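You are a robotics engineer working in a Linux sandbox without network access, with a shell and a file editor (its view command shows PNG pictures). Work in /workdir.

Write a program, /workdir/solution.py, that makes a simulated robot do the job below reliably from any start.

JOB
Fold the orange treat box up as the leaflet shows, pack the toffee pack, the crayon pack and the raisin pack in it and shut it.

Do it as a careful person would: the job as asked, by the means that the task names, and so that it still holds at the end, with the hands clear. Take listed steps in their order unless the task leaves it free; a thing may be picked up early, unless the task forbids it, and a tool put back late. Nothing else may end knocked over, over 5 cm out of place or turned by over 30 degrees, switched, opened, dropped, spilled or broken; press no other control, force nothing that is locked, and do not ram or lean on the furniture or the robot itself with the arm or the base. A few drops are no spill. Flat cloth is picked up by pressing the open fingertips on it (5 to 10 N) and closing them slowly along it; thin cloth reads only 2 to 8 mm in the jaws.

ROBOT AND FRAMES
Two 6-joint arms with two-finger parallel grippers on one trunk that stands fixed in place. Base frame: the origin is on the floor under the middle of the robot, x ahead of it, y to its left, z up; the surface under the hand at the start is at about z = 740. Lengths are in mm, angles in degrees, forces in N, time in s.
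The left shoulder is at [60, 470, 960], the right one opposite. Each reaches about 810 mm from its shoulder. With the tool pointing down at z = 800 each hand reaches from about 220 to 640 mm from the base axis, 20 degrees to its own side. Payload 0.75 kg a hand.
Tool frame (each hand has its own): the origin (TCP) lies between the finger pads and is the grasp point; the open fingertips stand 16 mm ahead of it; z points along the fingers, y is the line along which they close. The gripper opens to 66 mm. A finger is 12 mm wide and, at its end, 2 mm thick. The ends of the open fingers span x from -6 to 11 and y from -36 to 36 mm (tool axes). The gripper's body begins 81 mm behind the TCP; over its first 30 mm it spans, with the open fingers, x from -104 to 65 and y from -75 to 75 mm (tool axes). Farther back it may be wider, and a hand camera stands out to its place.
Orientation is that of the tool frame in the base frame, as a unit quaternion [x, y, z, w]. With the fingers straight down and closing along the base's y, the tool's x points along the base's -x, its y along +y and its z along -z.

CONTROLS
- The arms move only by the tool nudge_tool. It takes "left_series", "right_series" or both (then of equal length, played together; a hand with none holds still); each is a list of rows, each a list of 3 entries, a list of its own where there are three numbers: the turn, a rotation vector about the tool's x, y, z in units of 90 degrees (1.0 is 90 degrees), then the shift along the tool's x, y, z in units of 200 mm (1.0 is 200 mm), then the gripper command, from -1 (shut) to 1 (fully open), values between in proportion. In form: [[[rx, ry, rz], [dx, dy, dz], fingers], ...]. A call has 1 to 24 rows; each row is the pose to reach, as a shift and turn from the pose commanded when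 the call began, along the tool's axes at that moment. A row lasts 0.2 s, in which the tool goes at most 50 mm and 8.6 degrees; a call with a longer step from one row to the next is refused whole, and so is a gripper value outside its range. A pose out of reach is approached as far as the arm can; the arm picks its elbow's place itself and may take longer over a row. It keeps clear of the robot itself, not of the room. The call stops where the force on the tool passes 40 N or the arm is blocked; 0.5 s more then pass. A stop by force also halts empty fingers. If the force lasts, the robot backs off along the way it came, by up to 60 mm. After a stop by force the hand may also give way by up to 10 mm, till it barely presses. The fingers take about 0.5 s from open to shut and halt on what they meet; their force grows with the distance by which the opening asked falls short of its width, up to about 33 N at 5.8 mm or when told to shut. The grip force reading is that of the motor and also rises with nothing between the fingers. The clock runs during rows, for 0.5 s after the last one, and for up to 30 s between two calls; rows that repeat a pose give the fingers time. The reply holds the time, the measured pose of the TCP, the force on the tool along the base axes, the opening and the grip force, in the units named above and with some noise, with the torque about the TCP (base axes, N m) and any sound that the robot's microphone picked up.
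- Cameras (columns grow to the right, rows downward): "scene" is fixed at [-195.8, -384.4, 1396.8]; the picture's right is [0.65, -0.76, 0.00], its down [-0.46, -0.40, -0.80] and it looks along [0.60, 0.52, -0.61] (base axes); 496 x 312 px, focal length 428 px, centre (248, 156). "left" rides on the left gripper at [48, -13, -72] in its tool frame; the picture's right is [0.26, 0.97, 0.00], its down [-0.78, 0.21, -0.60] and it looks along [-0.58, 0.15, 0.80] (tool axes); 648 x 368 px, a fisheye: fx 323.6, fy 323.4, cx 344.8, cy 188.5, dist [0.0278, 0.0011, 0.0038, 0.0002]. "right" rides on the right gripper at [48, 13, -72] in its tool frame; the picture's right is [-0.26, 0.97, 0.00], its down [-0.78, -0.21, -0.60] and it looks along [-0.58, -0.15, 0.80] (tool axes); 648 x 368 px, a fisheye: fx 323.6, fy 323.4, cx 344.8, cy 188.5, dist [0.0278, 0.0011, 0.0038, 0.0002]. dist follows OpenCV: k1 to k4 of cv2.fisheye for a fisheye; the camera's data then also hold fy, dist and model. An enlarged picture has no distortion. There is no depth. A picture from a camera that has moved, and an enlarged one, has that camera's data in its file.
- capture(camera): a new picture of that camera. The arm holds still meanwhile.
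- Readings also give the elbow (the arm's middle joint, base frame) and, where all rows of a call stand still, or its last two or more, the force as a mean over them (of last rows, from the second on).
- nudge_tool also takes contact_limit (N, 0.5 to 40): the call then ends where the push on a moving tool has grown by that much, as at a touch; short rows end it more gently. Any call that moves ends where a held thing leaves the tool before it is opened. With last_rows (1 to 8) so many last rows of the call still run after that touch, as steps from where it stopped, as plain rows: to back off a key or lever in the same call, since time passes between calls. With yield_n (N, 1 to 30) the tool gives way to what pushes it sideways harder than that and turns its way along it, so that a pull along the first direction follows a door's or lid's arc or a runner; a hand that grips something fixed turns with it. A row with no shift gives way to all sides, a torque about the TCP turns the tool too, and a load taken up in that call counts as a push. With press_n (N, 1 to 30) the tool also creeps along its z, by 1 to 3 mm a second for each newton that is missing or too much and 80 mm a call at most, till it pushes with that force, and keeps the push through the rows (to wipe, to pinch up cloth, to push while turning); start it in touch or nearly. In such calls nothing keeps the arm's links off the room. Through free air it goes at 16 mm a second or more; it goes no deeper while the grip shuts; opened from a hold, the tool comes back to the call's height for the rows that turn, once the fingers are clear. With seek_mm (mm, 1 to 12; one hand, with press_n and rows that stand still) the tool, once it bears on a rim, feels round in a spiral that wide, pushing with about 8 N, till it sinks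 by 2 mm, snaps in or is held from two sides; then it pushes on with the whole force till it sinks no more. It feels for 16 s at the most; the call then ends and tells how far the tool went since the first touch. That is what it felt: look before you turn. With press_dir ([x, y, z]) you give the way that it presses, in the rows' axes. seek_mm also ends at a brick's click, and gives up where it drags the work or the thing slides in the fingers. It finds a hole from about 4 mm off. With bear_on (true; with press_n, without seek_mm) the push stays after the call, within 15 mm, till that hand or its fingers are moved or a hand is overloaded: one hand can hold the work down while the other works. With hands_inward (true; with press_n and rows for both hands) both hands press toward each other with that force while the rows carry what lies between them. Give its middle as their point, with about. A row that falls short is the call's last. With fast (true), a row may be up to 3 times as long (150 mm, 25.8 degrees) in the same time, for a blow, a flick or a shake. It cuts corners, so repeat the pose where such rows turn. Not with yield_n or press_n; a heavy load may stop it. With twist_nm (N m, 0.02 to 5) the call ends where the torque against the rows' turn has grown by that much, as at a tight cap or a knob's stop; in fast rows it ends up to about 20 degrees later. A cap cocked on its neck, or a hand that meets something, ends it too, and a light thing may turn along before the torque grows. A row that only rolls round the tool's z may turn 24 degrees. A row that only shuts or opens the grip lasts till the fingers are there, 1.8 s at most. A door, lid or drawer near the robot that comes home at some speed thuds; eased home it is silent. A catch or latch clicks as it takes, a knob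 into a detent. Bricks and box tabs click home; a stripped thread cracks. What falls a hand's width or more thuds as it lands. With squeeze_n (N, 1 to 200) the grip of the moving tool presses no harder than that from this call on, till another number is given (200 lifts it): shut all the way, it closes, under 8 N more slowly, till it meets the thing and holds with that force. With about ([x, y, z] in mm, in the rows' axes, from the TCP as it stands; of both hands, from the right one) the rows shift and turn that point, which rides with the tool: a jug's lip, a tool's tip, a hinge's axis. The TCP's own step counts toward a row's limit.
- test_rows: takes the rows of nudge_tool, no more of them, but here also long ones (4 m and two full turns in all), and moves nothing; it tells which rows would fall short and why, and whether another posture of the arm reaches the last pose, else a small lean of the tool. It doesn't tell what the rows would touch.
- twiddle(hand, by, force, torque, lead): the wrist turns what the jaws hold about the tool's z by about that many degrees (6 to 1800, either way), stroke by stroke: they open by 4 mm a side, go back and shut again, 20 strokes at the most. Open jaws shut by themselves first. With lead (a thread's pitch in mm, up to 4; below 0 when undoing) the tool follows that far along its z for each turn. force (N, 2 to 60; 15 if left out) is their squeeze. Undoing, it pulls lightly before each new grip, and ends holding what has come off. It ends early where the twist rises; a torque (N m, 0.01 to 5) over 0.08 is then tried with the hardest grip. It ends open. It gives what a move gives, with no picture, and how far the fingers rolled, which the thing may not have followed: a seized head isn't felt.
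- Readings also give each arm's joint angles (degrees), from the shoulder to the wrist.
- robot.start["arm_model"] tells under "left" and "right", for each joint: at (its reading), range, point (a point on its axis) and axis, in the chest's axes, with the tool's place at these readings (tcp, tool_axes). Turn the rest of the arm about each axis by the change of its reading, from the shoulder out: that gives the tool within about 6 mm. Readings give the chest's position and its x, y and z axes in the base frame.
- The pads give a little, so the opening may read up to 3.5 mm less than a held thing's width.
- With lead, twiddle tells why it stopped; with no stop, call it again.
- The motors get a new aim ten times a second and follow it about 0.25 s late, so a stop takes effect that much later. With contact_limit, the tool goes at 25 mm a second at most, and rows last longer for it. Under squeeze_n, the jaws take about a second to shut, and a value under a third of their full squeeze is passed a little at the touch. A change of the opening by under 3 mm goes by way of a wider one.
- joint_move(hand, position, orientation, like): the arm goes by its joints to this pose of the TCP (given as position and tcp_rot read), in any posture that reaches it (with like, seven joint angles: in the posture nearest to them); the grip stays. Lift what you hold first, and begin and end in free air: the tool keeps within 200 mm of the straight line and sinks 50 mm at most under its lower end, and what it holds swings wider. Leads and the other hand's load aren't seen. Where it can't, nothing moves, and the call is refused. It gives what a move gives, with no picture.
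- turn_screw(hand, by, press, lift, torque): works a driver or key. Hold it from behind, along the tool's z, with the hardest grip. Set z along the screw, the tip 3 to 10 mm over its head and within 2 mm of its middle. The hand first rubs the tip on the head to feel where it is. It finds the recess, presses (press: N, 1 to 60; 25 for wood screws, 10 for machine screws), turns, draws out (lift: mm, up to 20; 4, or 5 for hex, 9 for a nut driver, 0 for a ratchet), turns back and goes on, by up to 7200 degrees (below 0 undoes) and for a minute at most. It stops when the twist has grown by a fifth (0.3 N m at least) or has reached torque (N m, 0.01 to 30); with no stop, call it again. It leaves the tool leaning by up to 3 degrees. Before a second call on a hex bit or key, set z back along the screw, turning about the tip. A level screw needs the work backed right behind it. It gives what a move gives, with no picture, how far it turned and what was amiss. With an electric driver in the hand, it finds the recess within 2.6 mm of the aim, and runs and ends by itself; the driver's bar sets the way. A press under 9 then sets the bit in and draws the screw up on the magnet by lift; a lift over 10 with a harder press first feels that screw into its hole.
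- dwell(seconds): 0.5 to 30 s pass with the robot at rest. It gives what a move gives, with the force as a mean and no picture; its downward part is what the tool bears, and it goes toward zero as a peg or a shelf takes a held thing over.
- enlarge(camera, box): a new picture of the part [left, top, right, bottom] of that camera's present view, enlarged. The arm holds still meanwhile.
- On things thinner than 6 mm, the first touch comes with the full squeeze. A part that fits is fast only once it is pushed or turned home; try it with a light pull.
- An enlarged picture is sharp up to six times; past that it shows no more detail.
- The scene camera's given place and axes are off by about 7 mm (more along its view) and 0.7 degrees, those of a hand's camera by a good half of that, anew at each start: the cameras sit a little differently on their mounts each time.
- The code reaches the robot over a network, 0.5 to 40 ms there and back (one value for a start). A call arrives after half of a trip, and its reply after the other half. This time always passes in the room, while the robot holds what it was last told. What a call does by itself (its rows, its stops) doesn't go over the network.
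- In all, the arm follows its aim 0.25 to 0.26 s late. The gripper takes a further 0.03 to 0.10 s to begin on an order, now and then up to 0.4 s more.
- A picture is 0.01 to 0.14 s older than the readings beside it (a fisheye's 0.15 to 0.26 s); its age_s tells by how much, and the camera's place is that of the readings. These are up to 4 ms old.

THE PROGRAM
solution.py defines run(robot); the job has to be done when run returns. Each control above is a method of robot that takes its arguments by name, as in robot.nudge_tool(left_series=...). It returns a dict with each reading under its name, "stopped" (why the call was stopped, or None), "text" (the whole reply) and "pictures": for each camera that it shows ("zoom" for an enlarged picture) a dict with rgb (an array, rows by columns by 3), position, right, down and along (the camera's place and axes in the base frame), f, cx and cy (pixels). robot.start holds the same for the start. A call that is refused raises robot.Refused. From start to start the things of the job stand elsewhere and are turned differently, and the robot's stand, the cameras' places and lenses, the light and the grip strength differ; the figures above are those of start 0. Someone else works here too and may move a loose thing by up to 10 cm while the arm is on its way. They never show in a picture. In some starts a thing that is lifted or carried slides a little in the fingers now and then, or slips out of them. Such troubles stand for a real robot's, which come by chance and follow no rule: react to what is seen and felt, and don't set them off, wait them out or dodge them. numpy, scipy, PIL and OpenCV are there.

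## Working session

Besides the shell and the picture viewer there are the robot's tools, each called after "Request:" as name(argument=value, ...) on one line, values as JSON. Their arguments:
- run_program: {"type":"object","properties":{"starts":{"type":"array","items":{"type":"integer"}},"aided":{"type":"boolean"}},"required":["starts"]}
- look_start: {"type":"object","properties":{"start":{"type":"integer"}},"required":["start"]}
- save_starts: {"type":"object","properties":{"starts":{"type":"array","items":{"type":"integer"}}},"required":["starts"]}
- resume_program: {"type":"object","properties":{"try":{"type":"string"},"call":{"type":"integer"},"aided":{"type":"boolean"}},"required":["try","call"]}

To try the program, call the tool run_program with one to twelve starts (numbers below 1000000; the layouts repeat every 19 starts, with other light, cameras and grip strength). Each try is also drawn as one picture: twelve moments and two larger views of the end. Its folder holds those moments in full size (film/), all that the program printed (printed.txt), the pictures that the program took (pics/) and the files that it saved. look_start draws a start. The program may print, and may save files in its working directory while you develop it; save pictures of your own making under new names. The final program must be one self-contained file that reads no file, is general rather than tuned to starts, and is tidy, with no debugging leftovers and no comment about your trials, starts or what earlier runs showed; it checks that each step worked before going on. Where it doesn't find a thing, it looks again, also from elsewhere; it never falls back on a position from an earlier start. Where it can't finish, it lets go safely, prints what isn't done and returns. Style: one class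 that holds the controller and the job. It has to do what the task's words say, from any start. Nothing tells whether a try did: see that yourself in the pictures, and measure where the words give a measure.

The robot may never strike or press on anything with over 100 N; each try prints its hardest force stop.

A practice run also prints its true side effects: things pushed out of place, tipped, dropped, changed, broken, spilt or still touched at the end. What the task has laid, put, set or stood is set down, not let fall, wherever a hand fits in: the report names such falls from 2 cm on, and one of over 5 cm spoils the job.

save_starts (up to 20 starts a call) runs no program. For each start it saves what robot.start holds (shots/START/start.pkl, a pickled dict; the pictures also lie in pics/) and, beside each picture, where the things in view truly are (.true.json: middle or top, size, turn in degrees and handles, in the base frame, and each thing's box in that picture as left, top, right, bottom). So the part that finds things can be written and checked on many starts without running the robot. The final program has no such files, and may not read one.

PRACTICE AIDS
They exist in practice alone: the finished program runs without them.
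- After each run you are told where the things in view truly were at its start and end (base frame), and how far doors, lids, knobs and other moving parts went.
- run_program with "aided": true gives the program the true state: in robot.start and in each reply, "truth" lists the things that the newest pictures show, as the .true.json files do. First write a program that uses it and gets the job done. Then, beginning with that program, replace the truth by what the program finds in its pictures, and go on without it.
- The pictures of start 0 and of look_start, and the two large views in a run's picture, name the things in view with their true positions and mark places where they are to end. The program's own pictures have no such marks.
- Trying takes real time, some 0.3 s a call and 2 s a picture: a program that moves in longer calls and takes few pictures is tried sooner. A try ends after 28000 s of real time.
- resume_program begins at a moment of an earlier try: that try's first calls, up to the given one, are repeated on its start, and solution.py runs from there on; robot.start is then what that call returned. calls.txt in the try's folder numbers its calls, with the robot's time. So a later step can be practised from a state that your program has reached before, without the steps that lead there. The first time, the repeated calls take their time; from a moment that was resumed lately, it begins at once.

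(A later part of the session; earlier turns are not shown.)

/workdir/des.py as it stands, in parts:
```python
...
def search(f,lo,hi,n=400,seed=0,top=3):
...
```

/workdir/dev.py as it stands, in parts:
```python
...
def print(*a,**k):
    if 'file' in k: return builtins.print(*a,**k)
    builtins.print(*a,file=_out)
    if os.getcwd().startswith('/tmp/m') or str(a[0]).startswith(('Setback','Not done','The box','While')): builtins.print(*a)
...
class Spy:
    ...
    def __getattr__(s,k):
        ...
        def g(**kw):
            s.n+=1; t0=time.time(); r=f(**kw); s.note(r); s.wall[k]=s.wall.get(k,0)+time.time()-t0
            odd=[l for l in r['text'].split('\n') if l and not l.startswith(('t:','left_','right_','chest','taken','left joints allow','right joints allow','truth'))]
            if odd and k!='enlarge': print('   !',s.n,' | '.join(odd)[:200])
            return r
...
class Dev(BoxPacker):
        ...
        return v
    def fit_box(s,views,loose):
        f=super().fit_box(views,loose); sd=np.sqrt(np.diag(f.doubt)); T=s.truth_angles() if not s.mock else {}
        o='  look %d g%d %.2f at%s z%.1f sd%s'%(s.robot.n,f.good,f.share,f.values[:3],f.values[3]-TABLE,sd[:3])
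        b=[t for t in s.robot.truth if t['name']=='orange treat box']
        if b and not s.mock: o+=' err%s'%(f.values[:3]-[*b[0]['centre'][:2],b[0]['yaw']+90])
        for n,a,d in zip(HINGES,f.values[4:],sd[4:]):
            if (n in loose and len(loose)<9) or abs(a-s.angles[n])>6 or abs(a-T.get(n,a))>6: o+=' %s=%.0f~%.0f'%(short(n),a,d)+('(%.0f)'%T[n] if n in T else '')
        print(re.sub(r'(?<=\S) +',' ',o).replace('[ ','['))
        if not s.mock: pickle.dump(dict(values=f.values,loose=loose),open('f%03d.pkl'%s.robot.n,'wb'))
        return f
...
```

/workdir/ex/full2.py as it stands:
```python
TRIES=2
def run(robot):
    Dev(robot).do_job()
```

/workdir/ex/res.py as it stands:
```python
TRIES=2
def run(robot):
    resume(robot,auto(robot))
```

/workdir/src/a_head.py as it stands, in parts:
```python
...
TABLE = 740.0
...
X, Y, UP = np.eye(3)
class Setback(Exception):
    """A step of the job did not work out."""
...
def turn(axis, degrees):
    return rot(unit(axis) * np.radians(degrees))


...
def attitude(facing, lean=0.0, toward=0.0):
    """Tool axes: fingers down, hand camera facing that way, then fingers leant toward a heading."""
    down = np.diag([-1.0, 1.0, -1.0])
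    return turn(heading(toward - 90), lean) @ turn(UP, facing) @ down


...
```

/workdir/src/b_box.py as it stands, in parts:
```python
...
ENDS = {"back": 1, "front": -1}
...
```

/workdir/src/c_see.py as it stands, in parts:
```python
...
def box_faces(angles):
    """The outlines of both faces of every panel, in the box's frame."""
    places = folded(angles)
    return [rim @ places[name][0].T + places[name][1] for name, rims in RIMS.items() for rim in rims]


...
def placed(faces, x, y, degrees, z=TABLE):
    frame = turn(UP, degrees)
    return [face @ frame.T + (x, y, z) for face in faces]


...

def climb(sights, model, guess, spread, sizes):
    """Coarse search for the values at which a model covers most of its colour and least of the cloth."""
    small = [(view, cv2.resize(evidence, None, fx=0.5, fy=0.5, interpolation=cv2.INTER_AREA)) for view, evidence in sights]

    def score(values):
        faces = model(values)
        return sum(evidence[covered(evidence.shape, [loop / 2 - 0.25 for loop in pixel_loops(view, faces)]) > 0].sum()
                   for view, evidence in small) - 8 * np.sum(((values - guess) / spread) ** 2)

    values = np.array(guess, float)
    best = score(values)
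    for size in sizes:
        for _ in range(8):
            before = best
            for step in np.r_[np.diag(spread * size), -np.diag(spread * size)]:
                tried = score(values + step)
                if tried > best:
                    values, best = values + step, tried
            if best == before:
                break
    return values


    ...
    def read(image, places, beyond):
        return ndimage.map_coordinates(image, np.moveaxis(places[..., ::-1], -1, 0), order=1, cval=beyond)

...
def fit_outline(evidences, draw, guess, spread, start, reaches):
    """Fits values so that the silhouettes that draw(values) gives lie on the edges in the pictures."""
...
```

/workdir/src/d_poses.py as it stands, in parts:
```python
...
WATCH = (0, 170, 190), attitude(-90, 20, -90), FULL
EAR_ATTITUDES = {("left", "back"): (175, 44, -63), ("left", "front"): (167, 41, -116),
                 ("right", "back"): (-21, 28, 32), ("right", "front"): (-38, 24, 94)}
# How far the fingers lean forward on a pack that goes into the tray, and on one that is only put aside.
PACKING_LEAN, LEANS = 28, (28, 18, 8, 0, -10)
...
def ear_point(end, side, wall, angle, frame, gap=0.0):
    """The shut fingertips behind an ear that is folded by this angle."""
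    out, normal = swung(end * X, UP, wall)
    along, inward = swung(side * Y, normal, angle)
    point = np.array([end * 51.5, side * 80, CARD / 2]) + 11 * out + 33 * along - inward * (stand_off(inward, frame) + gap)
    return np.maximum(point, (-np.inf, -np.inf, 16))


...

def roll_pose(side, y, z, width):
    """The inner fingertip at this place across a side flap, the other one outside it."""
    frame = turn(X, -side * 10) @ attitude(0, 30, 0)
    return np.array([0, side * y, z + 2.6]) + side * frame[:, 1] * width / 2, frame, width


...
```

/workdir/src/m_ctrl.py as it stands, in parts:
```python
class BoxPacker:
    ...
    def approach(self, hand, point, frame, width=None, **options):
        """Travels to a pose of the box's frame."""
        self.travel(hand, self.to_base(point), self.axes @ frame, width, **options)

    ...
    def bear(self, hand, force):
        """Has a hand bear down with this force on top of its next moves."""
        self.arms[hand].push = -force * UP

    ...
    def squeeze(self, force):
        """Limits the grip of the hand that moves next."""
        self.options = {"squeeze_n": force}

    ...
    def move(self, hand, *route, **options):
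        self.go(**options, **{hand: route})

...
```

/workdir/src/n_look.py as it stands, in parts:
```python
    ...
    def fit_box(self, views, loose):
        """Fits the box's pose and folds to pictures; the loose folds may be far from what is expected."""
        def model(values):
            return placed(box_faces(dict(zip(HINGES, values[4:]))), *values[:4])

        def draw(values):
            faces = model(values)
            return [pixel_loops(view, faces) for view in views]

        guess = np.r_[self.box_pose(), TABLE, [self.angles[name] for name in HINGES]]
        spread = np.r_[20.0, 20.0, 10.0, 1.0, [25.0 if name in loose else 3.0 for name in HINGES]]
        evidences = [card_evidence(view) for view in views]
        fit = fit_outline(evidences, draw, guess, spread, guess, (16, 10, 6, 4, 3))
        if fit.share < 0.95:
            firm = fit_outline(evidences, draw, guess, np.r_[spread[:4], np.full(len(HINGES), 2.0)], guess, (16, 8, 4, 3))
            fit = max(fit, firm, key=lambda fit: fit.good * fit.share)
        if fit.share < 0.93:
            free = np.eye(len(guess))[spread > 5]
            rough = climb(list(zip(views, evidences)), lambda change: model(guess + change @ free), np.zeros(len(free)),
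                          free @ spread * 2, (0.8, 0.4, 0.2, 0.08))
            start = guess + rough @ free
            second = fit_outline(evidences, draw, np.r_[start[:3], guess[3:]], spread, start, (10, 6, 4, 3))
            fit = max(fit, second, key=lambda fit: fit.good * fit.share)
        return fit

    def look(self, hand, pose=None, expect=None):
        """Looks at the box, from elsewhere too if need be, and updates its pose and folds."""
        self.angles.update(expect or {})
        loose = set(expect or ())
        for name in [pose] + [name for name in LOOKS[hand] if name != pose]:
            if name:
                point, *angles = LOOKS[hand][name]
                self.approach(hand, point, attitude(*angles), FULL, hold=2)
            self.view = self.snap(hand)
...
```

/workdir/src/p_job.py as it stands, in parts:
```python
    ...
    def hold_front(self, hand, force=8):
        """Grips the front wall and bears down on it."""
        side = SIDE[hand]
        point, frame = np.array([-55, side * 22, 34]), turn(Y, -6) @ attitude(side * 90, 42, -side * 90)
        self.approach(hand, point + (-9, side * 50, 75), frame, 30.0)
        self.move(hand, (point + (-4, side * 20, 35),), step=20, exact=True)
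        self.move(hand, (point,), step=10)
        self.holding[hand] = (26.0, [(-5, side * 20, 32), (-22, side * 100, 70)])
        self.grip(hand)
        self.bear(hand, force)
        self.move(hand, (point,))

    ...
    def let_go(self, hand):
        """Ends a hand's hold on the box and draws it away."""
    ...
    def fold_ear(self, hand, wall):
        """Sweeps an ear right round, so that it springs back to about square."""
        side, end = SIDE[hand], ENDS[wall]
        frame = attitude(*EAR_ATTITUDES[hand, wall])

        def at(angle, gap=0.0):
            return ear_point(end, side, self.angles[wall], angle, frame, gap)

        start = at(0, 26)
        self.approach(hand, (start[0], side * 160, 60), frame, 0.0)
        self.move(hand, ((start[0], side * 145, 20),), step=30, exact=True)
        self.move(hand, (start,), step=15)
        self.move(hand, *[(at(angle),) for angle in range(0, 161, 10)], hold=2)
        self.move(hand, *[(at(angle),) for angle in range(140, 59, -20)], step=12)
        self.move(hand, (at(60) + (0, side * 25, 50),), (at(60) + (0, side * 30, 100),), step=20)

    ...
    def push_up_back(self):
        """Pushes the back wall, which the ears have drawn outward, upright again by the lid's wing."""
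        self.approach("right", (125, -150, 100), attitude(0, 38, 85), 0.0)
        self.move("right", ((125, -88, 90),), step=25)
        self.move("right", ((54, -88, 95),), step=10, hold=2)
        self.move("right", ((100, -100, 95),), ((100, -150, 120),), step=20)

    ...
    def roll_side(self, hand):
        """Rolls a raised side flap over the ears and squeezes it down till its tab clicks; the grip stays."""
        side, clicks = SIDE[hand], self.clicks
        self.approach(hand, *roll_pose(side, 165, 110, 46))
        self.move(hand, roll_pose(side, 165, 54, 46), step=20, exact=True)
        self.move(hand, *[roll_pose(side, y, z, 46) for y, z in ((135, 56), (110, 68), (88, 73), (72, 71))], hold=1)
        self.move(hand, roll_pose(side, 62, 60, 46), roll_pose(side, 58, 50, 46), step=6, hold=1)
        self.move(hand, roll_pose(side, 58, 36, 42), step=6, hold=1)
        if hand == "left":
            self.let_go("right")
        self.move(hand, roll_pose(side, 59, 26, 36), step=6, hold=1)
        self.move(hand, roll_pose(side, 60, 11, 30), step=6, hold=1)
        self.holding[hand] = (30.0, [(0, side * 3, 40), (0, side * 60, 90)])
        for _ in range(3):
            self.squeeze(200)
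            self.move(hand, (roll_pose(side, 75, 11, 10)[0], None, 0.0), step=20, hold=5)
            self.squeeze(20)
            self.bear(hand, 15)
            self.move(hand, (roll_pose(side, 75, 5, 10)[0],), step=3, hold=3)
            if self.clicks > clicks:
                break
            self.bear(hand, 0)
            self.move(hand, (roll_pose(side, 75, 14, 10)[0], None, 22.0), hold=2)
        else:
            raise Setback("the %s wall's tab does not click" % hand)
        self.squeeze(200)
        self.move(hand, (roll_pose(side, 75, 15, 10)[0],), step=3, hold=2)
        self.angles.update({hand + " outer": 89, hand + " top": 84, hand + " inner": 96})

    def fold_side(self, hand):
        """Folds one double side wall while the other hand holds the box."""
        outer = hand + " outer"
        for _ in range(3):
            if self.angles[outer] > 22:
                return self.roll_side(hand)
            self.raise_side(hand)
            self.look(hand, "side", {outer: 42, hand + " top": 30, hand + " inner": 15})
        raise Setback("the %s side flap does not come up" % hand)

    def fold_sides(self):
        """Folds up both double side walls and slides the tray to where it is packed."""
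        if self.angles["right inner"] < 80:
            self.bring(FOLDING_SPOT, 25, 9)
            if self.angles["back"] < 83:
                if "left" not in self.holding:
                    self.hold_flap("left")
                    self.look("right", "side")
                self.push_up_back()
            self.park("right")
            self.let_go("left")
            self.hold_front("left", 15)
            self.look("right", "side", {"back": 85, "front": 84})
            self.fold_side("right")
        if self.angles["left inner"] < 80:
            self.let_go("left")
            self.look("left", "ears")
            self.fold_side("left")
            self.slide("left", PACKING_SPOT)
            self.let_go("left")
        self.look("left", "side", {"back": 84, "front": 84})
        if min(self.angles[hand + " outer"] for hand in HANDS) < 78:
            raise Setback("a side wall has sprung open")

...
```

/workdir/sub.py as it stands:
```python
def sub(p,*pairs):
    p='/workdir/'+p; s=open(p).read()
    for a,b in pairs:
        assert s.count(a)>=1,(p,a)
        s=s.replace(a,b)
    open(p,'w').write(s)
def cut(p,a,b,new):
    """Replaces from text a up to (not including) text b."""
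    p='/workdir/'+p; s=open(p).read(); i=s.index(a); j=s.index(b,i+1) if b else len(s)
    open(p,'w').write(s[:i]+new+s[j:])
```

```bash
cd /workdir && python3 - <<'E'
from sub import *
sub('src/d_poses.py',('("left", "back"): (175, 44, -63), ("left", "front"): (167, 41, -116)','("left", "back"): (175, 45, -64), ("left", "front"): (167, 40, -112)'),
 ('(-21, 28, 32), ("right", "front"): (-38, 24, 94)','(-10, 44, 80), ("right", "front"): (-34, 26, 95)'),('11 * out + 33 * along','11 * out + 35 * along'))
sub('src/p_job.py',('start = at(0, 26)','start = at(0, 38)'),
('''        point, frame = np.array([-55, side * 22, 34]), turn(Y, -6) @ attitude(side * 90, 42, -side * 90)
''','''        lean = 6 if self.angles["right inner"] > 80 else 2
        point, frame = np.array([-51.5 - 0.58 * lean, side * 22, 34]), turn(Y, -lean) @ attitude(side * 90, 42, -side * 90)
'''),
('''            if self.angles[outer] > 22:
                return self.roll_side(hand)
''','''            if self.angles[outer] > 22:
                if hand == "right":
                    self.push_up_back()
                return self.roll_side(hand)
'''),('{"back": 85, "front": 84})\n            self.fold_side','{"back": 85, "front": 87})\n            self.fold_side'))
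E
./b ex/full2.py && ./ma 13 | grep -v -E 'crank_wall|fold_tuck:|shut:|room 1[012]$|lid has sprung'; ./b ex/res.py
```

```text
== 13 0 mock ok t=818 travel=338 calls=405 pics=50
   # 135 fold_ear:1182<fold_ears  ROOM table 29 room 3
   # 136 fold_ear:1183<fold_ears  ROOM table 25 room 8
```

Request:
resume_program(try="083_start13", call=202, aided=true)

```text
start 13: the program ran to its end; ended at 593 s after 99 calls; force stops 0; side effects: none; picture: runs/087_start13/film.png
truly, at the start (base frame, mm): orange treat box middle [300.0, 144.0, 741.0], turned -116.0 degrees; toffee pack middle [253.0, -137.0, 749.0], turned -102.0 degrees; orange treat box inside top [303.0, 143.0, 743.0], turned -116.0 degrees; crayon pack middle [499.0, -55.0, 748.0], turned -62.0 degrees; raisin pack middle [516.0, -132.0, 749.0], turned -66.0 degrees; orange treat box left back ear middle [412.0, 203.0, 741.0], turned to 0.0 degrees (shut 90.0, open 0.0); orange treat box back wall middle [368.0, 111.0, 741.0], turned to -0.0 degrees (shut 90.0, open 0.0); orange treat box right lid wing middle [396.0, -3.0, 741.0], turned to 0.0 degrees (shut 90.0, open 0.0); orange treat box left outer wall middle [347.0, 241.0, 741.0], turned to -0.0 degrees (shut 90.0, open 0.0); orange treat box left lid wing middle [475.0, 158.0, 741.0], turned to 0.0 degrees (shut 90.0, open 0.0); orange treat box left wall top middle [360.0, 266.0, 741.0], turned to -0.0 degrees (shut 90.0, open 0.0); orange treat box lid middle [435.0, 78.0, 741.0], turned to -0.0 degrees (shut 90.0, open 0.0); orange treat box left inner wall middle [371.0, 291.0, 741.0], turned to 0.0 degrees (shut 90.0, open 0.0); orange treat box right back ear middle [322.0, 20.0, 741.0], turned to 0.0 degrees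 (shut 90.0, open 0.0); orange treat box left front ear middle [278.0, 269.0, 741.0], turned to -0.0 degrees (shut 90.0, open 0.0); orange treat box front wall middle [232.0, 178.0, 741.0], turned to 0.0 degrees (shut 90.0, open 0.0)
truly, at the end (base frame, mm): orange treat box middle [355.0, 119.0, 741.0], turned -92.0 degrees; toffee pack middle [297.0, -178.0, 749.0], turned -90.0 degrees; orange treat box inside top [359.0, 119.0, 743.0], turned -92.0 degrees; crayon pack middle [388.0, -177.0, 748.0], turned -90.0 degrees; raisin pack middle [516.0, -132.0, 749.0], turned -66.0 degrees; orange treat box left lid wing middle [437.0, 206.0, 838.0], turned to 0.1 degrees (shut 90.0, open 0.0); orange treat box left front ear middle [327.0, 208.0, 765.0], turned to 70.4 degrees (shut 90.0, open 0.0); orange treat box left inner wall middle [361.0, 282.0, 743.0], turned to 0.4 degrees (shut 90.0, open 0.0); orange treat box tuck flap middle [453.0, 116.0, 905.0], turned to -0.0 degrees (shut 90.0, open 0.0); orange treat box left back ear middle [395.0, 202.0, 770.0], turned to 80.2 degrees (shut 90.0, open 0.0); orange treat box left wall top middle [360.0, 255.0, 742.0], turned to 1.0 degrees (shut 90.0, open 0.0); orange treat box left outer wall middle [359.0, 227.0, 742.0], turned to 0.9 degrees (shut 90.0, open 0.0); handle tip middle [309.0, 392.0, 746.0], turned 0.0 degrees; orange treat box lid middle [434.0, 117.0, 837.0], turned to 0.6 degrees (shut 90.0, open 0.0); handle tip middle [309.0, 440.0, 746.0], turned 0.0 degrees; tipped twine middle [420.0, 416.0, 742.0]
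truly, parts that move: orange treat box left back ear turns from 90 (shut) to 0 (open) degrees: 0 at the start, 0 to 80.4 on the way, 80.2 at the end; orange treat box back wall turns from 90 (shut) to 0 (open) degrees: -0 at the start, -0 to 92.7 on the way, 73.8 at the end; orange treat box right lid wing turns from 90 (shut) to 0 (open) degrees: 0 at the start, 0 to 4.7 on the way, 1.4 at the end; orange treat box left outer wall turns from 90 (shut) to 0 (open) degrees: -0 at the start, -0 to 1.6 on the way, 0.9 at the end; orange treat box left lid wing turns from 90 (shut) to 0 (open) degrees: 0 at the start, 0 to 0.1 on the way, 0.1 at the end; orange treat box left wall top turns from 90 (shut) to 0 (open) degrees: -0 at the start, -0 to 1.2 on the way, 1 at the end; orange treat box lid turns from 90 (shut) to 0 (open) degrees: -0 at the start, -1 to 4.2 on the way, 0.6 at the end; orange treat box left inner wall turns from 90 (shut) to 0 (open) degrees: 0 at the start, 0 to 0.5 on the way, 0.4 at the end
Setback while folding the side walls: the right wall's tab does not click.
Setback while folding the side walls: the right wall's tab does not click.
Not done: folding the side walls, packing, folding the wings, folding the tuck flap, shutting the lid.
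```

```bash
cd /workdir && cat runs/087_start13/out.txt | cut -c1-220; W=200 ./lg 087_start13 'raise_side|roll_side|hold_front|push_up' | sed 's/ lfe=70//; s/ lbe=80//' | head -52
```

```text
from /workdir/runs/086_start13/fold_sides.pkl
MARK fold_sides call 202 t 397.7 wall 0 {} 05:00:16
  look 218 g182 0.98 at[358.8 109.5 -0.9] z0.4 sd[0.4 0.6 0.2] err[1.8 3.5 0.1] F=85~1(85) B=85~1(84) lfe=82~3(70)
  look 232 g213 0.97 at[358.7 112.9 -0.7] z0.7 sd[0.4 0.6 0.2] err[0.7 2.9 0.3] lfe=82~3(70) ro=45~1 rt=25~4 ri=17~4(6)
Setback while folding the side walls: the right wall's tab does not click.
  look 265 g174 0.97 at[358.8 110.6 -0.6] z-0.1 sd[0.6 0.7 0.3] err[0.8 -0.4 0.4] lfe=81~23(70) ro=54~10 rt=53~15 ri=44~10
  look 273 g200 0.99 at[359. 120.2 -2.6] z0.4 sd[0.4 0.6 0.2] err[1. 3.2 0.4] F=85~1(85) B=85~1(84) lfe=81~3(70) ri=44~3(64)
Setback while folding the side walls: the right wall's tab does not click.
Not done: folding the side walls, packing, folding the wings, folding the tuck flap, shutting the lid.
203 travel R[124 -149 102] e[-0 0 2] F[1 1 1] w0 box[-1 -3 1] 0 F=78 B=80 rbe=80
204 push_up_back R[123 -88 87 ] e[-1 -0 -3 ] F[-5 -4 1] w0 box[-1 -3 1] 0 rbe=80 F=78
205 push_up_back R[53 -90 88] e[-0 -2 -6] F[5 4 -2] w0 box[-1 -3 1] 0 rw=5 rbe=80 L=4 rfe=77
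206 push_up_back R[100 -148 115] e[0 1 -4] F[4 3 -2] w0 box[-1 -3 1] 0 B=86 F=78 rbe=80
209 travel L[-60 73 109] e[0 1 0] F[3 -1 -2] w30 box[-2 -2 1] 0 F=78 B=86 rfe=77
210 hold_front L[-56 43 69] e[0 1 0] F[-2 2 3] w30 box[-2 -2 1] 0 F=78 B=86 rfe=77
214 hold_front L[-52 21 34] e[0 -0 0] F[-2 2 1] w30 box[-2 -2 1] 0 F=78 B=86 rfe=77 rbe=80
215 grip L[-51 20 34] e[1 -1 0] F[-2 2 3] w2 box[1 -2 1] 0 F=87 B=84 rfe=77 rbe=80
216 hold_front L[-52 23 34 ] e[-0 1 -0 ] F[1 -9 23] w2 box[-0 -1 1] -1 F=86 B=84 rfe=77 rbe=80
219 travel R[-0 -177 58] e[-0 -0 1 ] F[1 1 2] w49 box[-2 -2 2] -0 F=84 rbe=80 rfe=77 B=84
220 raise_side R[-1 -176 17 ] e[-1 0 1] F[1 1 2] w49 box[-2 -2 2] -0 F=84 rbe=80 rfe=77 B=84
222 raise_side R[0 -177 9] e[0 -1 0] F[-5 -4 4] w50 box[-2 -2 2] -0 F=84 rbe=80 rfe=77 B=84
223 raise_side R[2 -165 9] e[2 -8 0] F[-7 -15 11] w51 box[-2 -2 2] -0 F=84 rbe=80 rfe=77 B=84
224 raise_side R[1 -139 49] e[1 -5 -5] F[0 -4 -1] w50 box[-1 -0 2] -0 ri=18 F=85 rt=21 ro=13 rbe=80 rfe=77 B=84
225 raise_side R[-0 -176 12] e[-0 -0 0] F[-2 -3 1] w49 box[-1 -0 2] -0 ri=5 F=85 rt=6 rbe=80 rfe=77 B=84
226 raise_side R[1 -161 9] e[1 -7 -3] F[-5 -10 4] w50 box[-1 -0 2] -0 ri=4 rt=5 F=85 rbe=80 rfe=77 B=84
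228 raise_side R[1 -59 92] e[1 -2 -1] F[-3 -6 1] w50 box[-1 1 2] -0 ri=12 F=85 rt=17 ro=80 rbe=87 rfe=88
229 raise_side R[4 -30 65] e[4 -1 5] F[-4 -12 7] w50 box[-1 1 1] -0 ri=14 F=85 rt=70 ro=90 B=82
230 raise_side R[-1 -126 128 ] e[-1 -0 -4] F[3 5 -1] w49 box[-1 1 2] -0 F=85 ri=6 rt=34 B=82 rfe=82 ro=46
233 travel R[123 -150 99] e[-2 -0 -0] F[1 1 2] w0 box[-1 -3 1] -0 F=85 B=82 rfe=82 ri=6
234 push_up_back R[124 -88 88] e[-0 -0 -1] F[-5 -4 1] w0 box[-1 -3 1] -0 F=85 B=82 rbe=80 rfe=82
235 push_up_back R[53 -90 91] e[-0 -2 -3] F[5 5 -3] w0 box[-1 -3 3] -0 t3 F=87 ri=6 rbe=88 rt=34 ro=44 B=93
236 push_up_back R[99 -150 116 ] e[-0 -0 -4 ] F[5 5 -2] w0 box[-1 -3 1] -0 F=85 B=86 rfe=82 ri=6
237 travel R[-0 -189 107] e[-0 -1 -1] F[3 4 -1] w45 box[-1 -3 1] -0 F=85 ri=6 rt=34 B=86 rfe=82
238 roll_side R[-0 -190 52] e[-0 -2 0 ] F[0 1 1] w45 box[-1 -3 1] -0 F=85 ri=6 rt=34 ro=44 B=86 rfe=82 rbe=82
242 roll_side R[0 -95 67] e[0 -1 -1] F[-2 -6 1] w45 box[-1 -3 1] -0 rt=41 ri=7 F=85 ro=89 B=84
243 roll_side R[1 -81 49] e[1 -1 0] F[-2 -6 4] w45 box[-1 -3 0] -0 rt=85 ri=13 ro=90 F=85 B=84
244 roll_side R[1 -75 39] e[1 3 4] F[-2 -3 4] w42 box[-1 -3 0] -0 rt=94 ri=22 ro=90 F=85 B=85
245 roll_side R[1 -73 29] e[1 3 3] F[-2 -4 4] w35 box[-1 -3 0] -0 rt=96 ri=39 ro=90 F=85 B=85
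246 roll_side R[0 -72 12] e[0 2 1] F[-1 -4 2] w30 box[-1 -3 1] -0 ri=57 ro=89 rt=96 F=85 B=86
247 roll_side R[1 -78 11] e[1 1 -0] F[2 8 -3] w13 box[-1 -2 0] -0 ro=89 ri=100 rt=73 F=85 B=86
248 roll_side R[-1 -80 11] e[-1 -0 4] F[3 -3 24] w13 box[-2 -3 0] -1 ro=89 ri=103 rt=71 F=85 B=86
249 roll_side R[-1 -83 8] e[-1 -3 -7] F[0 1 -2] w21 box[-2 -3 1] -1 ro=89 ri=103 rt=71 F=85 B=86
250 roll_side R[-3 -81 8] e[-3 -1 -3] F[-1 4 0] w10 box[-3 -4 1] -2 ro=90 ri=108 rt=71 F=85 B=86
251 roll_side R[-4 -81 8] e[-4 -1 1] F[1 1 23] w12 box[-3 -4 0] -2 ro=90 ri=108 rt=71 F=85 B=86
252 roll_side R[-2 -80 11] e[-2 -0 -3] F[2 5 -2] w22 box[-3 -4 1] -2 ro=89 ri=96 rt=70 F=85 B=86
253 roll_side R[-1 -81 12] e[-1 -1 -0] F[-2 3 -1] w10 box[-2 -4 1] -2 ro=90 ri=108 rt=70 F=85 B=85
254 roll_side R[-2 -81 11 ] e[-2 -1 4] F[2 0 23] w12 box[-2 -4 0] -2 ro=90 ri=108 rt=71 F=85 B=85
255 roll_side R[-1 -83 10] e[-1 -3 -5] F[1 3 -4] w22 box[-2 -4 1] -2 ro=90 ri=108 rt=70 F=85 B=85
267 travel L[-64 71 106] e[-2 -0 -2] F[1 0 1] w30 box[-1 0 1] -0 F=87 B=85 rfe=84
268 hold_front L[-57 42 69 ] e[-0 0 -0 ] F[-2 2 1] w30 box[-1 0 1] -0 F=87 B=85 rfe=84 ri=64
269 hold_front L[-52 20 34] e[-0 -1 0] F[-1 2 2] w30 box[-1 0 1] -0 F=87 B=85 rfe=84 ri=64 ro=50
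270 grip L[-52 20 34] e[-0 -1 0] F[1 -3 7] w2 box[0 0 2] -0 F=87 B=84 rfe=84 ri=64 ro=50
271 hold_front L[-53 28 33] e[-0 6 -0] F[1 -6 12] w2 box[-1 5 2] -1 F=85 B=84 rfe=82 ri=64 ro=50
274 travel R[124 -149 101] e[-0 0 1] F[0 0 1] w0 box[-1 -2 2] -0 F=84 B=84 rfe=82 ri=64
275 push_up_back R[124 -88 88] e[-1 -0 -1] F[-6 -4 1] w0 box[-1 -2 2] -0 F=84 B=84 rfe=82 rbe=82 ri=64
276 push_up_back R[54 -88 92] e[0 -0 -2] F[4 4 -1] w0 box[-1 -2 3] -0 t2 rw=3 F=86 ri=64 rbe=88 rt=52 ro=49 B=93
277 push_up_back R[98 -149 117] e[-1 0 -2] F[4 3 -1] w0 box[-1 -2 2] -0 F=84 B=86 rfe=82 ri=64
278 travel R[-1 -187 108] e[-1 0 0] F[2 5 -1] w45 box[-1 -2 2] -0 F=84 rt=52 B=86 rfe=82 ri=64
279 roll_side R[-0 -188 52] e[-0 -0 0] F[0 1 1] w45 box[-1 -2 2] -0 F=84 rt=52 ri=64 ro=49 B=86 rfe=82 rbe=83
280 roll_side R[1 -96 69] e[1 -1 -0] F[-2 -5 0] w45 box[-1 -2 2] -0 ri=64 F=84 rt=52 ro=49 rfe=82 rbe=83 B=86
281 roll_side R[1 -79 56] e[1 1 7] F[-6 -9 11] w46 box[-1 -1 1] -0 ri=47 F=84 rt=71 ro=53 rfe=94 rbe=86
```

```bash
cd /workdir && python3 - <<'E'
from sub import *
sub('src/d_poses.py',('def roll_pose(side, y, z, width):','def roll_pose(side, y, z, width, tilt=0.0):'),('turn(X, -side * 10) @ attitude(0, 30, 0)','turn(X, -side * tilt) @ attitude(0, 30, 0)'))
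cut('src/p_job.py','        self.approach(hand, *roll_pose(side, 165, 110, 46))','        self.angles.update({hand + " outer": 89','''        self.approach(hand, *roll_pose(side, 165, 110, 46, 10))
        self.move(hand, roll_pose(side, 165, 54, 46, 10), step=20, exact=True)
        self.move(hand, *[roll_pose(side, y, z, 46, 10) for y, z in ((135, 56), (110, 68), (88, 73), (72, 71))], hold=1)
        self.move(hand, roll_pose(side, 62, 60, 46, 10), roll_pose(side, 58, 50, 46, 10), roll_pose(side, 58, 36, 42, 10),
                  step=6, hold=1)
        if hand == "left":
            self.let_go("right")
        self.move(hand, roll_pose(side, 59, 26, 36), roll_pose(side, 60, 14, 30), step=6, hold=1)
        self.holding[hand] = (30.0, [(0, side * 3, 40), (0, side * 60, 90)])
        for force in (15, 18, 20):
            self.squeeze(200)
            self.move(hand, (roll_pose(side, 75, 14, 10)[0], None, 0.0), step=20, hold=5)
            self.squeeze(20)
            self.bear(hand, force)
            self.move(hand, (roll_pose(side, 75, 5, 10)[0],), step=3, hold=3)
            if self.clicks > clicks:
                break
            self.bear(hand, 0)
            self.move(hand, (roll_pose(side, 75, 17, 10)[0], None, 22.0), hold=2)
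        else:
            raise Setback("the %s wall's tab does not click" % hand)
        self.squeeze(200)
        self.move(hand, (roll_pose(side, 75, 15, 10)[0],), step=3, hold=2)
''')
E
grep -n -A4 'roll_pose(side, 75, 15' src/p_job.py; ./b ex/full2.py && ./ma 13 | grep -v -E 'crank_wall|fold_tuck:|shut:|room 1[012]$|lid has sprung'; ./b ex/res.py
```

```text
246:        self.move(hand, (roll_pose(side, 75, 15, 10)[0],), step=3, hold=2)
247-        self.angles.update({hand + " outer": 89, hand + " top": 84, hand + " inner": 96})
248-
249-    def fold_side(self, hand):
250-        """Folds one double side wall while the other hand holds the box."""
== 13 0 mock ok t=816 travel=337 calls=401 pics=50
   # 135 fold_ear:1182<fold_ears  ROOM table 29 room 3
   # 136 fold_ear:1183<fold_ears  ROOM table 25 room 8
   # 221 raise_side:1225<fold_side  GAP 5
   # 222 raise_side:1226<fold_side  GAP 9
```

```bash
cd /workdir && python3 - <<'E'
from sub import *
sub('src/p_job.py',('''        lean = 6 if self.angles["right inner"] > 80 else 2
        point, frame = np.array([-51.5 - 0.58 * lean, side * 22, 34]),''','''        lean, y = (6, 22) if self.angles["right inner"] > 80 else (2, 30)
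        point, frame = np.array([-51.5 - 0.58 * lean, side * y, 34]),'''))
E
./b ex/full2.py && ./ma 13 | grep -v -E 'crank_wall|fold_tuck:|shut:|room 1[012]$|lid has sprung'; ./b ex/res.py
```

```text
== 13 0 mock ok t=816 travel=337 calls=401 pics=50
   # 135 fold_ear:1182<fold_ears  ROOM table 29 room 3
   # 136 fold_ear:1183<fold_ears  ROOM table 25 room 8
   # 209 let_go:1050<fold_sides  ROOM table 46 room 7
   # 210 travel:851<look  ROOM table 108 room 9
   # 221 raise_side:1225<fold_side  GAP 5
   # 222 raise_side:1226<fold_side  GAP 9
```

Request:
resume_program(try="083_start13", call=202, aided=true)

```text
start 13: the program ran to its end; ended at 929 s after 291 calls; force stops 0; side effects: none; picture: runs/088_start13/film.png
truly, at the start (base frame, mm): orange treat box middle [300.0, 144.0, 741.0], turned -116.0 degrees; toffee pack middle [253.0, -137.0, 749.0], turned -102.0 degrees; orange treat box inside top [303.0, 143.0, 743.0], turned -116.0 degrees; crayon pack middle [499.0, -55.0, 748.0], turned -62.0 degrees; raisin pack middle [516.0, -132.0, 749.0], turned -66.0 degrees; orange treat box left back ear middle [412.0, 203.0, 741.0], turned to 0.0 degrees (shut 90.0, open 0.0); orange treat box back wall middle [368.0, 111.0, 741.0], turned to -0.0 degrees (shut 90.0, open 0.0); orange treat box right lid wing middle [396.0, -3.0, 741.0], turned to 0.0 degrees (shut 90.0, open 0.0); orange treat box left outer wall middle [347.0, 241.0, 741.0], turned to -0.0 degrees (shut 90.0, open 0.0); orange treat box left lid wing middle [475.0, 158.0, 741.0], turned to 0.0 degrees (shut 90.0, open 0.0); orange treat box left wall top middle [360.0, 266.0, 741.0], turned to -0.0 degrees (shut 90.0, open 0.0); orange treat box lid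 middle [435.0, 78.0, 741.0], turned to -0.0 degrees (shut 90.0, open 0.0); orange treat box left inner wall middle [371.0, 291.0, 741.0], turned to 0.0 degrees (shut 90.0, open 0.0); orange treat box right back ear middle [322.0, 20.0, 741.0], turned to 0.0 degrees (shut 90.0, open 0.0); orange treat box left front ear middle [278.0, 269.0, 741.0], turned to -0.0 degrees (shut 90.0, open 0.0); orange treat box front wall middle [232.0, 178.0, 741.0], turned to 0.0 degrees (shut 90.0, open 0.0)
truly, at the end (base frame, mm): orange treat box inside top [394.0, 64.0, 743.0], turned -90.0 degrees; handle tip middle [309.0, 392.0, 746.0], turned 0.0 degrees; orange treat box left wall top middle [390.0, 144.0, 791.0], turned to 85.4 degrees (shut 90.0, open 0.0); orange treat box left front ear middle [357.0, 144.0, 767.0], turned to 89.4 degrees (shut 90.0, open 0.0); handle tip middle [309.0, 440.0, 746.0], turned 0.0 degrees; orange treat box left outer wall middle [390.0, 147.0, 766.0], turned to 89.4 degrees (shut 90.0, open 0.0); tipped twine middle [420.0, 416.0, 742.0]; orange treat box left inner wall middle [390.0, 140.0, 767.0], turned to 93.7 degrees (shut 90.0, open 0.0); orange treat box left lid wing middle [390.0, 136.0, 771.0], turned to 88.7 degrees (shut 90.0, open 0.0); orange treat box right wall top middle [390.0, -17.0, 791.0], turned to 86.8 degrees (shut 90.0, open 0.0); mug middle [597.0, -330.0, 927.0], turned -160.0 degrees; orange treat box right front ear middle [358.0, -17.0, 767.0], turned to 89.4 degrees (shut 90.0, open 0.0); orange treat box right outer wall middle [390.0, -20.0, 766.0], turned to 89.4 degrees (shut 90.0, open 0.0); orange treat box right inner wall middle [390.0, -13.0, 767.0], turned to 92.3 degrees (shut 90.0, open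 0.0); orange treat box right lid wing middle [390.0, -9.0, 771.0], turned to 88.7 degrees (shut 90.0, open 0.0); eyelet bucket middle [360.0, 565.0, 812.0], turned 147.0 degrees
truly, parts that move: orange treat box left back ear turns from 90 (shut) to 0 (open) degrees: 0 at the start, 0 to 90 on the way, 89.4 at the end; orange treat box back wall turns from 90 (shut) to 0 (open) degrees: -0 at the start, -0 to 92.7 on the way, 91.6 at the end; orange treat box right lid wing turns from 90 (shut) to 0 (open) degrees: 0 at the start, 0 to 147.2 on the way, 88.7 at the end; orange treat box left outer wall turns from 90 (shut) to 0 (open) degrees: -0 at the start, -0.6 to 90.5 on the way, 89.4 at the end; orange treat box left lid wing turns from 90 (shut) to 0 (open) degrees: 0 at the start, 0 to 146.7 on the way, 88.7 at the end; orange treat box left wall top turns from 90 (shut) to 0 (open) degrees: -0 at the start, -0 to 95.5 on the way, 85.4 at the end; orange treat box lid turns from 90 (shut) to 0 (open) degrees: -0 at the start, -5.6 to 91.1 on the way, 91.1 at the end; orange treat box left inner wall turns from 90 (shut) to 0 (open) degrees: 0 at the start, 0 to 108.8 on the way, 93.7 at the end
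The box is folded, packed and shut.
```

```bash
cd /workdir; cat runs/088_start13/out.txt | cut -c1-200
```

```text
from /workdir/runs/087_start13/fold_sides.pkl
MARK fold_sides call 202 t 397.7 wall 0 {} 05:11:02
  look 218 g196 0.99 at[359.8 111.1 -1.2] z0.7 sd[0.4 0.6 0.2] err[0.8 3.1 -0.2] F=84~1(84) B=84~1(84) lfe=82~3(70)
  look 234 g209 0.97 at[360.1 115.3 -0.4] z0.6 sd[0.4 0.6 0.2] err[1.1 3.3 0.6] lfe=82~3(70) ro=45~1 rt=25~4 ri=16~4(6)
   ! 245 heard: click
  look 251 g154 0.86 at[357.2 112.2 -2.6] z0.5 sd[0.4 0.4 0.2] err[2.2 0.2 0.4] lfe=82~3(70) rbe=81~3(89) rfe=78~3(89)
  look 267 g125 0.95 at[353.4 108.7 -3.8] z-0.0 sd[0.7 0.6 0.4] err[1.4 -1.3 1.2] lo=45~1 lt=29~8 li=17~8(3) rbe=81~3(90) rfe=78~3(90)
   ! 279 heard: click
  look 287 g132 0.95 at[347.1 56. 0.6] z0.2 sd[0.5 0.6 0.3] err[1.1 1. 0.6] F=85~1(85) B=85~1(85) rbe=80~2(89) rfe=78~2(89)
MARK fill call 287 t 572.8 wall 467 {'nud': 456, 'cap': 9} 05:18:50
  look 290 g170 0.92 at[347.3 56.4 0.1] z-0.1 sd[0.6 0.7 0.4] err[1.3 1.4 0.1] rfe=79~1(89)
  pack crayon [ 388.4 -174.2    1. ] g100 0.81 h17
  pack toffee [ 299.6 -175.3   -0.9] g79 0.61 h18
  pack raisin [ 509.1 -129.4  -20.7] g29 0.71 h18
  edge -216.0
  pack crayon [ 391.3 -175.9   -0.8] g122 0.98 h17
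  pack raisin [ 519.8 -130.6   22.3] g107 0.96 h18
  pack toffee [ 298.5 -177.4   -0.4] g152 0.96 h18
  pack crayon [ 392.1 -175.9   -0. ] g150 0.96 h17
  look 304 g186 0.98 at[347.6 55.7 0.7] z-0.1 sd[0.6 0.6 0.3] err[1.6 0.7 0.7] rbe=80~3(89) rfe=79~3(89)
  pack toffee [ 300.3 -177.2   -0.4] g143 0.92 h18
  look 323 g188 0.97 at[347.3 55.8 0.7] z-0.1 sd[0.6 0.6 0.3] err[1.3 0.8 0.7] rbe=80~3(89) rfe=79~3(89)
  pack raisin [ 519.2 -130.3   22. ] g102 0.94 h18
  look 342 g189 0.97 at[349.4 52.1 0.4] z-0.0 sd[0.6 0.6 0.3] err[2.4 0.1 0.4] rbe=80~3(89) rfe=79~3(89)
  look 351 g180 0.90 at[350.1 54.7 1.2] z0.1 sd[0.6 0.6 0.4] err[2.1 1.7 0.2] rfe=79~1(89)
  pack crayon [363.   59.3   2.7] g107 0.88 h17
  pack toffee [361.  102.2   3.5] g51 0.94 h18
  pack raisin [355.7   6.4   0.9] g124 0.95 h18
MARK fold_wings call 351 t 663.1 wall 630 {'nud': 603, 'cap': 22} 05:21:32
  look 354 g140 0.99 at[350.3 54. 1.7] z-0.1 sd[0.5 0.6 0.3] err[2.3 1. 0.7] lfe=80~3(89)
  look 367 g152 0.96 at[372.3 -21.6 -0.6] z0.7 sd[0.6 0.7 0.4] err[2.3 0.4 -0.6] L=-2~3(0) lfe=80~3(89) rfe=80~2(89)
  look 383 g155 0.97 at[371.9 -19.9 -1.2] z0.5 sd[0.6 0.6 0.4] err[2.9 0.1 -0.2] L=-3~2(-0) lfe=80~2(89) rfe=80~1(89) rw=84~1
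  look 392 g150 0.83 at[382. 70.6 2.2] z-0.2 sd[0.4 0.5 0.2] err[2. 0.6 1.2] T=-3~2(-12) lfe=79~2(89)
  look 403 g128 0.83 at[382.3 70.8 2.4] z-0.1 sd[0.5 0.5 0.3] err[1.3 -0.2 0.4] L=-1~2 lfe=79~3(89) rbe=80~3(89) rfe=80~3(89)
  look 419 g136 0.96 at[383.2 71.3 2.9] z0.2 sd[0.6 0.6 0.5] err[2.2 2.3 0.9] L=-4~4 lfe=80~2(89) lw=85~1 rfe=80~3(89)
MARK fold_tuck call 419 t 785.8 wall 952 {'nud': 886, 'cap': 33, 'dwe': 26} 05:26:54
  look 421 g147 0.99 at[383.1 69.7 3.4] z0.2 sd[0.5 0.6 0.3] err[2.1 0.7 1.4] L=-2~1 T=-13~2 lfe=80~3(89) rbe=79~3(89) rfe=80~3(89)
  look 441 g141 0.96 at[385.5 61.7 0.5] z0.0 sd[0.5 0.8 0.3] err[1.5 -0.3 0.5] B=93~1 L=27~1(28) T=45~5(47) rfe=80~3(89)
MARK shut call 441 t 835.7 wall 1087 {'nud': 1017, 'cap': 36, 'dwe': 26} 05:29:09
  look 450 g134 0.90 at[384.8 62.8 0.4] z-0.2 sd[0.5 0.8 0.3] err[0.8 0.8 0.4] L=50~1(51) T=45~2(52) lfe=80~2(89) rfe=80~2(89)
  look 492 g138 0.95 at[391. 63.8 0.5] z-0.3 sd[0.5 0.8 0.3] err[1. -0.2 0.5] B=92~1(92) L=88~2(91) T=90~2(88) lfe=80~2(89)
The box is folded, packed and shut.
```

View /workdir/runs/088_start13/film.png

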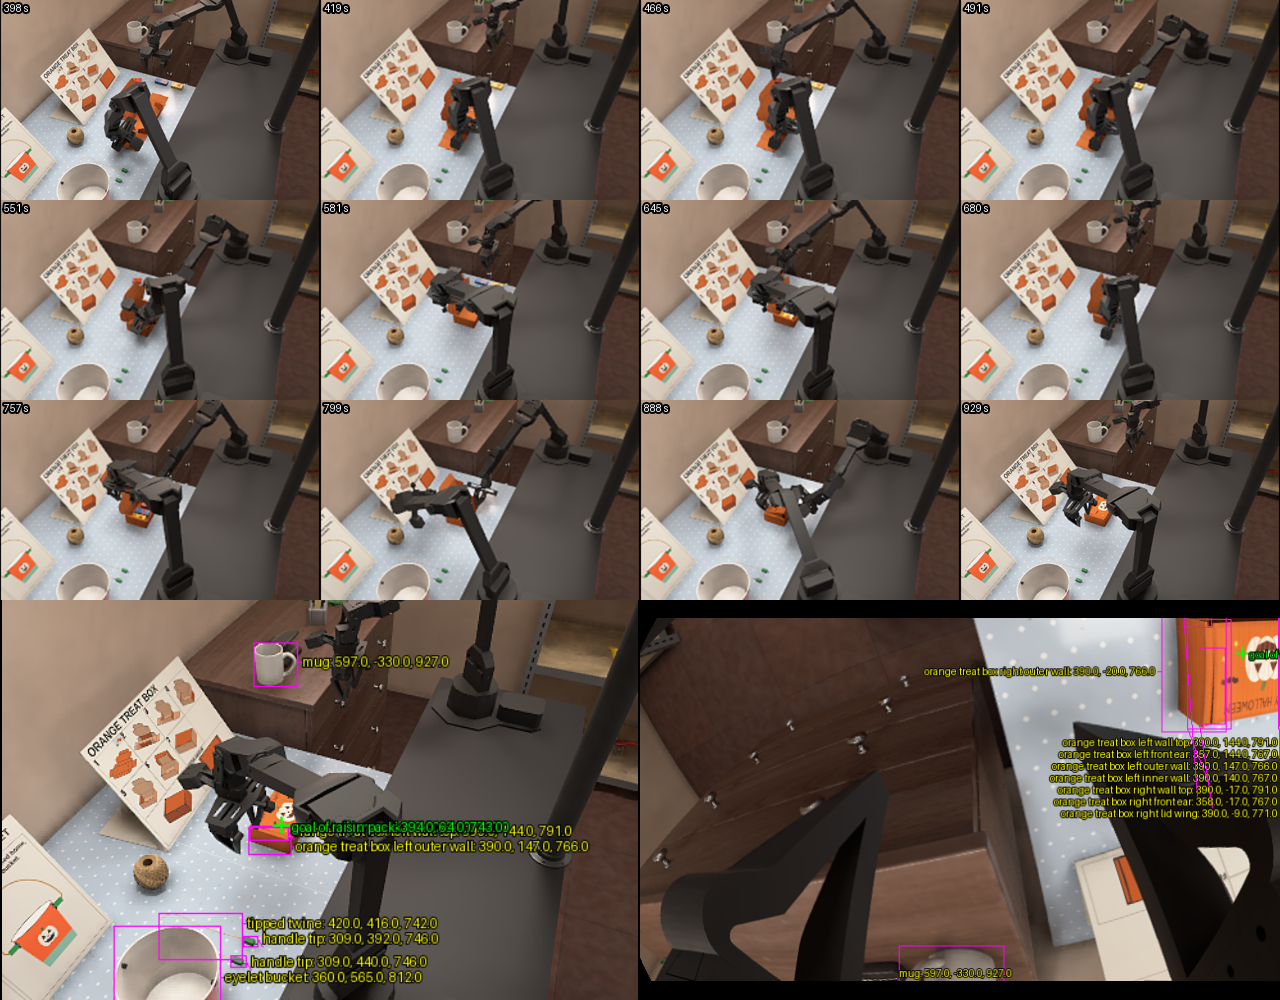

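```bash
cd /workdir && python3 - <<'E'
from sub import *
sub('src/n_look.py',('''            fit = max(fit, second, key=lambda fit: fit.good * fit.share)
        return fit
''','''            fit = max(fit, second, key=lambda fit: fit.good * fit.share)
        if fit.share < 0.8:
            faces = box_faces(self.angles)
            shifts = product(range(-120, 121, 30), range(-120, 121, 30), (-30, -10, 10, 30))
            rough = climb(list(zip(views, evidences)), lambda pose: placed(faces, *pose), guess[:3],
                          np.array([150.0, 150.0, 60.0]), (0.1, 0.05, 0.02), guess[:3] + list(shifts))
            start = np.r_[rough, guess[3:]]
            moved = fit_outline(evidences, draw, start, spread, start, (16, 10, 6, 4, 3))
            fit = max(fit, moved, key=lambda fit: fit.good * fit.share)
        return fit
'''))
sub('src/c_see.py',('def climb(sights, model, guess, spread, sizes):','def climb(sights, model, guess, spread, sizes, starts=()):'),
('''    values = np.array(guess, float)
    best''','''    values = max([np.array(guess, float), *starts], key=score)
    best'''))
sub('src/p_job.py',('''        self.approach(hand, *roll_pose(side, 165, 110, 46, 10))
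        self.move(hand, roll_pose(side, 165, 54, 46, 10), step=20, exact=True)
        self.move(hand, *[roll_pose(side, y, z, 46, 10) for y, z in ((135, 56), (110, 68), (88, 73), (72, 71))], hold=1)
        self.move(hand, roll_pose(side, 62, 60, 46, 10), roll_pose(side, 58, 50, 46, 10), roll_pose(side, 58, 36, 42, 10),
                  step=6, hold=1)
''','''        way = [roll_pose(side, *step) for step in (ROLL_AGAIN if self.angles[hand + " inner"] > 40 else ROLL)]
        self.approach(hand, way[0][0] + 55 * UP, *way[0][1:])
        self.move(hand, way[0], step=20, exact=True)
        self.move(hand, *way[1:-3], hold=1)
        self.angles.update({hand + " outer": 49, hand + " top": 45, hand + " inner": 64})
        self.move(hand, *way[-3:], step=6, hold=1)
'''),
('''        self.angles.update({hand + " outer": 89, hand + " top": 84, hand + " inner": 96})
''','''        self.angles.update({hand + " outer": 89, hand + " top": 84, hand + " inner": 96},
                           **{"%s %s ear" % (hand, wall): 89 for wall in ENDS})
'''))
sub('src/d_poses.py',('# How far the fingers lean','''# The inner fingertip's way (y, z, opening, tilt) over a raised side flap, and over one that was rolled before.
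ROLL = [(165, 54, 46, 10), (135, 56, 46, 10), (110, 68, 46, 10), (88, 73, 46, 10), (72, 71, 46, 10),
        (62, 60, 46, 10), (58, 50, 46, 10), (58, 36, 42, 10)]
ROLL_AGAIN = [(110, 62, 50, 34), (80, 62, 50, 34), (46, 64, 50, 34), (54, 56, 36, 22), (58, 48, 32, 12), (58, 36, 34, 10)]
# How far the fingers lean'''))
sub('dev.py',("fit_box(s,views,loose):\n        f=super().fit_box(views,loose);","fit_box(s,views,loose):\n        t0=time.time(); f=super().fit_box(views,loose); t0=time.time()-t0;"),
("o='  look %d g%d %.2f at%s z%.1f sd%s'%(s.robot.n,f.good,f.share,f.values[:3],f.values[3]-TABLE,sd[:3])","o='  look %d g%d %.2f at%s z%.0f'%(s.robot.n,f.good,f.share,f.values[:3],f.values[3]-TABLE)+(' %.0fs'%t0 if t0>2 else '')"),
("abs(a-T.get(n,a))>6:","abs(a-T.get(n,a))>(6,13)['ear' in n]:"),
("if odd and k!='enlarge':","odd=[l for l in odd if not l.startswith('stops so far')]\n            if odd and k!='enlarge':"))
E
cat > t9.py <<'E'
import pickle,numpy as np,glob,json,sys,time,cv2
exec(''.join(open('src/'+f).read() for f in 'a_head.py b_box.py c_see.py d_poses.py m_ctrl.py n_look.py p_job.py'.split()))
np.set_printoptions(precision=1,suppress=True,linewidth=200)
def load(run,n):
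    d=pickle.load(open('runs/%s/v%03d.pkl'%(run,n),'rb')); first=int(re.search(r'MARK \w+ call (\d+)',open('runs/%s/out.txt'%run).read()).group(1))
    fs=sorted(glob.glob('runs/%s/pics/*_%s.png'%(run,d['hand']))); 
    vs=sorted(int(f[-7:-4]) for f in glob.glob('runs/%s/v???.pkl'%run) if pickle.load(open(f,'rb'))['hand']==d['hand'])
    return d,fs,vs
if __name__=='__main__':
    d,fs,vs=load('088_start13',354); print(len(fs),fs[:5],vs); print(open(fs[0][:-3]+'json').read()[:400])
E
python3 t9.py; ls runs/088_start13/pics | head; head -5 runs/088_start13/calls.txt; cat vz.py | head -40
```

```text
14 ['runs/088_start13/pics/294_left.png', 'runs/088_start13/pics/311_left.png', 'runs/088_start13/pics/332_left.png', 'runs/088_start13/pics/350_left.png', 'runs/088_start13/pics/370_left.png'] [251, 267, 287, 304, 323, 342, 354, 392, 403, 419, 421, 441, 450, 492]
{"position": [254.8, 217.8, 968.3], "right": [-0.3242, 0.9458, -0.0177], "down": [0.771, 0.275, 0.5743], "along": [0.5481, 0.1725, -0.8185], "f": 323.6, "cx": 344.8, "cy": 188.5, "fy": 323.4, "dist": [0.0278, 0.0011, 0.0038, 0.0002], "model": "fisheye", "age_s": 0.176}
241_right.json
241_right.png
258_right.json
258_right.png
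275_right.json
275_right.png
294_left.json
294_left.png
311_left.json
311_left.png
1 1.6 s nudge_tool
2 7.0 s nudge_tool
3 10.7 s nudge_tool
4 10.7 s capture
5 16.2 s nudge_tool
import pickle,json,glob,time,sys,numpy as np,cv2
from mont import mont
for f in ('a_head','b_box','c_see'): exec(open('/workdir/src/%s.py'%f).read())
np.set_printoptions(precision=1,suppress=True,linewidth=200)
def start(n):
    S=pickle.load(open(f'/workdir/shots/{n}/start.pkl','rb')); T={}
    for c in ['scene','left','right']:
        for t in json.load(open(f'/workdir/shots/{n}/pics/000_{c}.true.json'))['things']: T[t['name']]=t
    return S,T
def plain(p): return make_view(p,np.array(p['position']),np.array([p['right'],p['down'],p['along']]).T)
def show(view,ev,loops,tag='',reach=3):
    im=view.rgb[...,::-1].astype(np.uint8).copy()
    if ev is not None: im[ev==0]=im[ev==0]//2+np.array([60,0,60],np.uint8)
    if loops is not None:
        m=covered(im.shape[:2],loops); cv2.drawContours(im,cv2.findContours(m,cv2.RETR_LIST,cv2.CHAIN_APPROX_NONE)[0],-1,(255,0,0),1)
        for p in match_outline(ev,loops,reach)[2]: cv2.circle(im,tuple(np.round(p).astype(int).tolist()),1,(0,255,0),-1)
    cv2.putText(im,tag,(4,16),0,.55,(0,255,255),2); return im
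```

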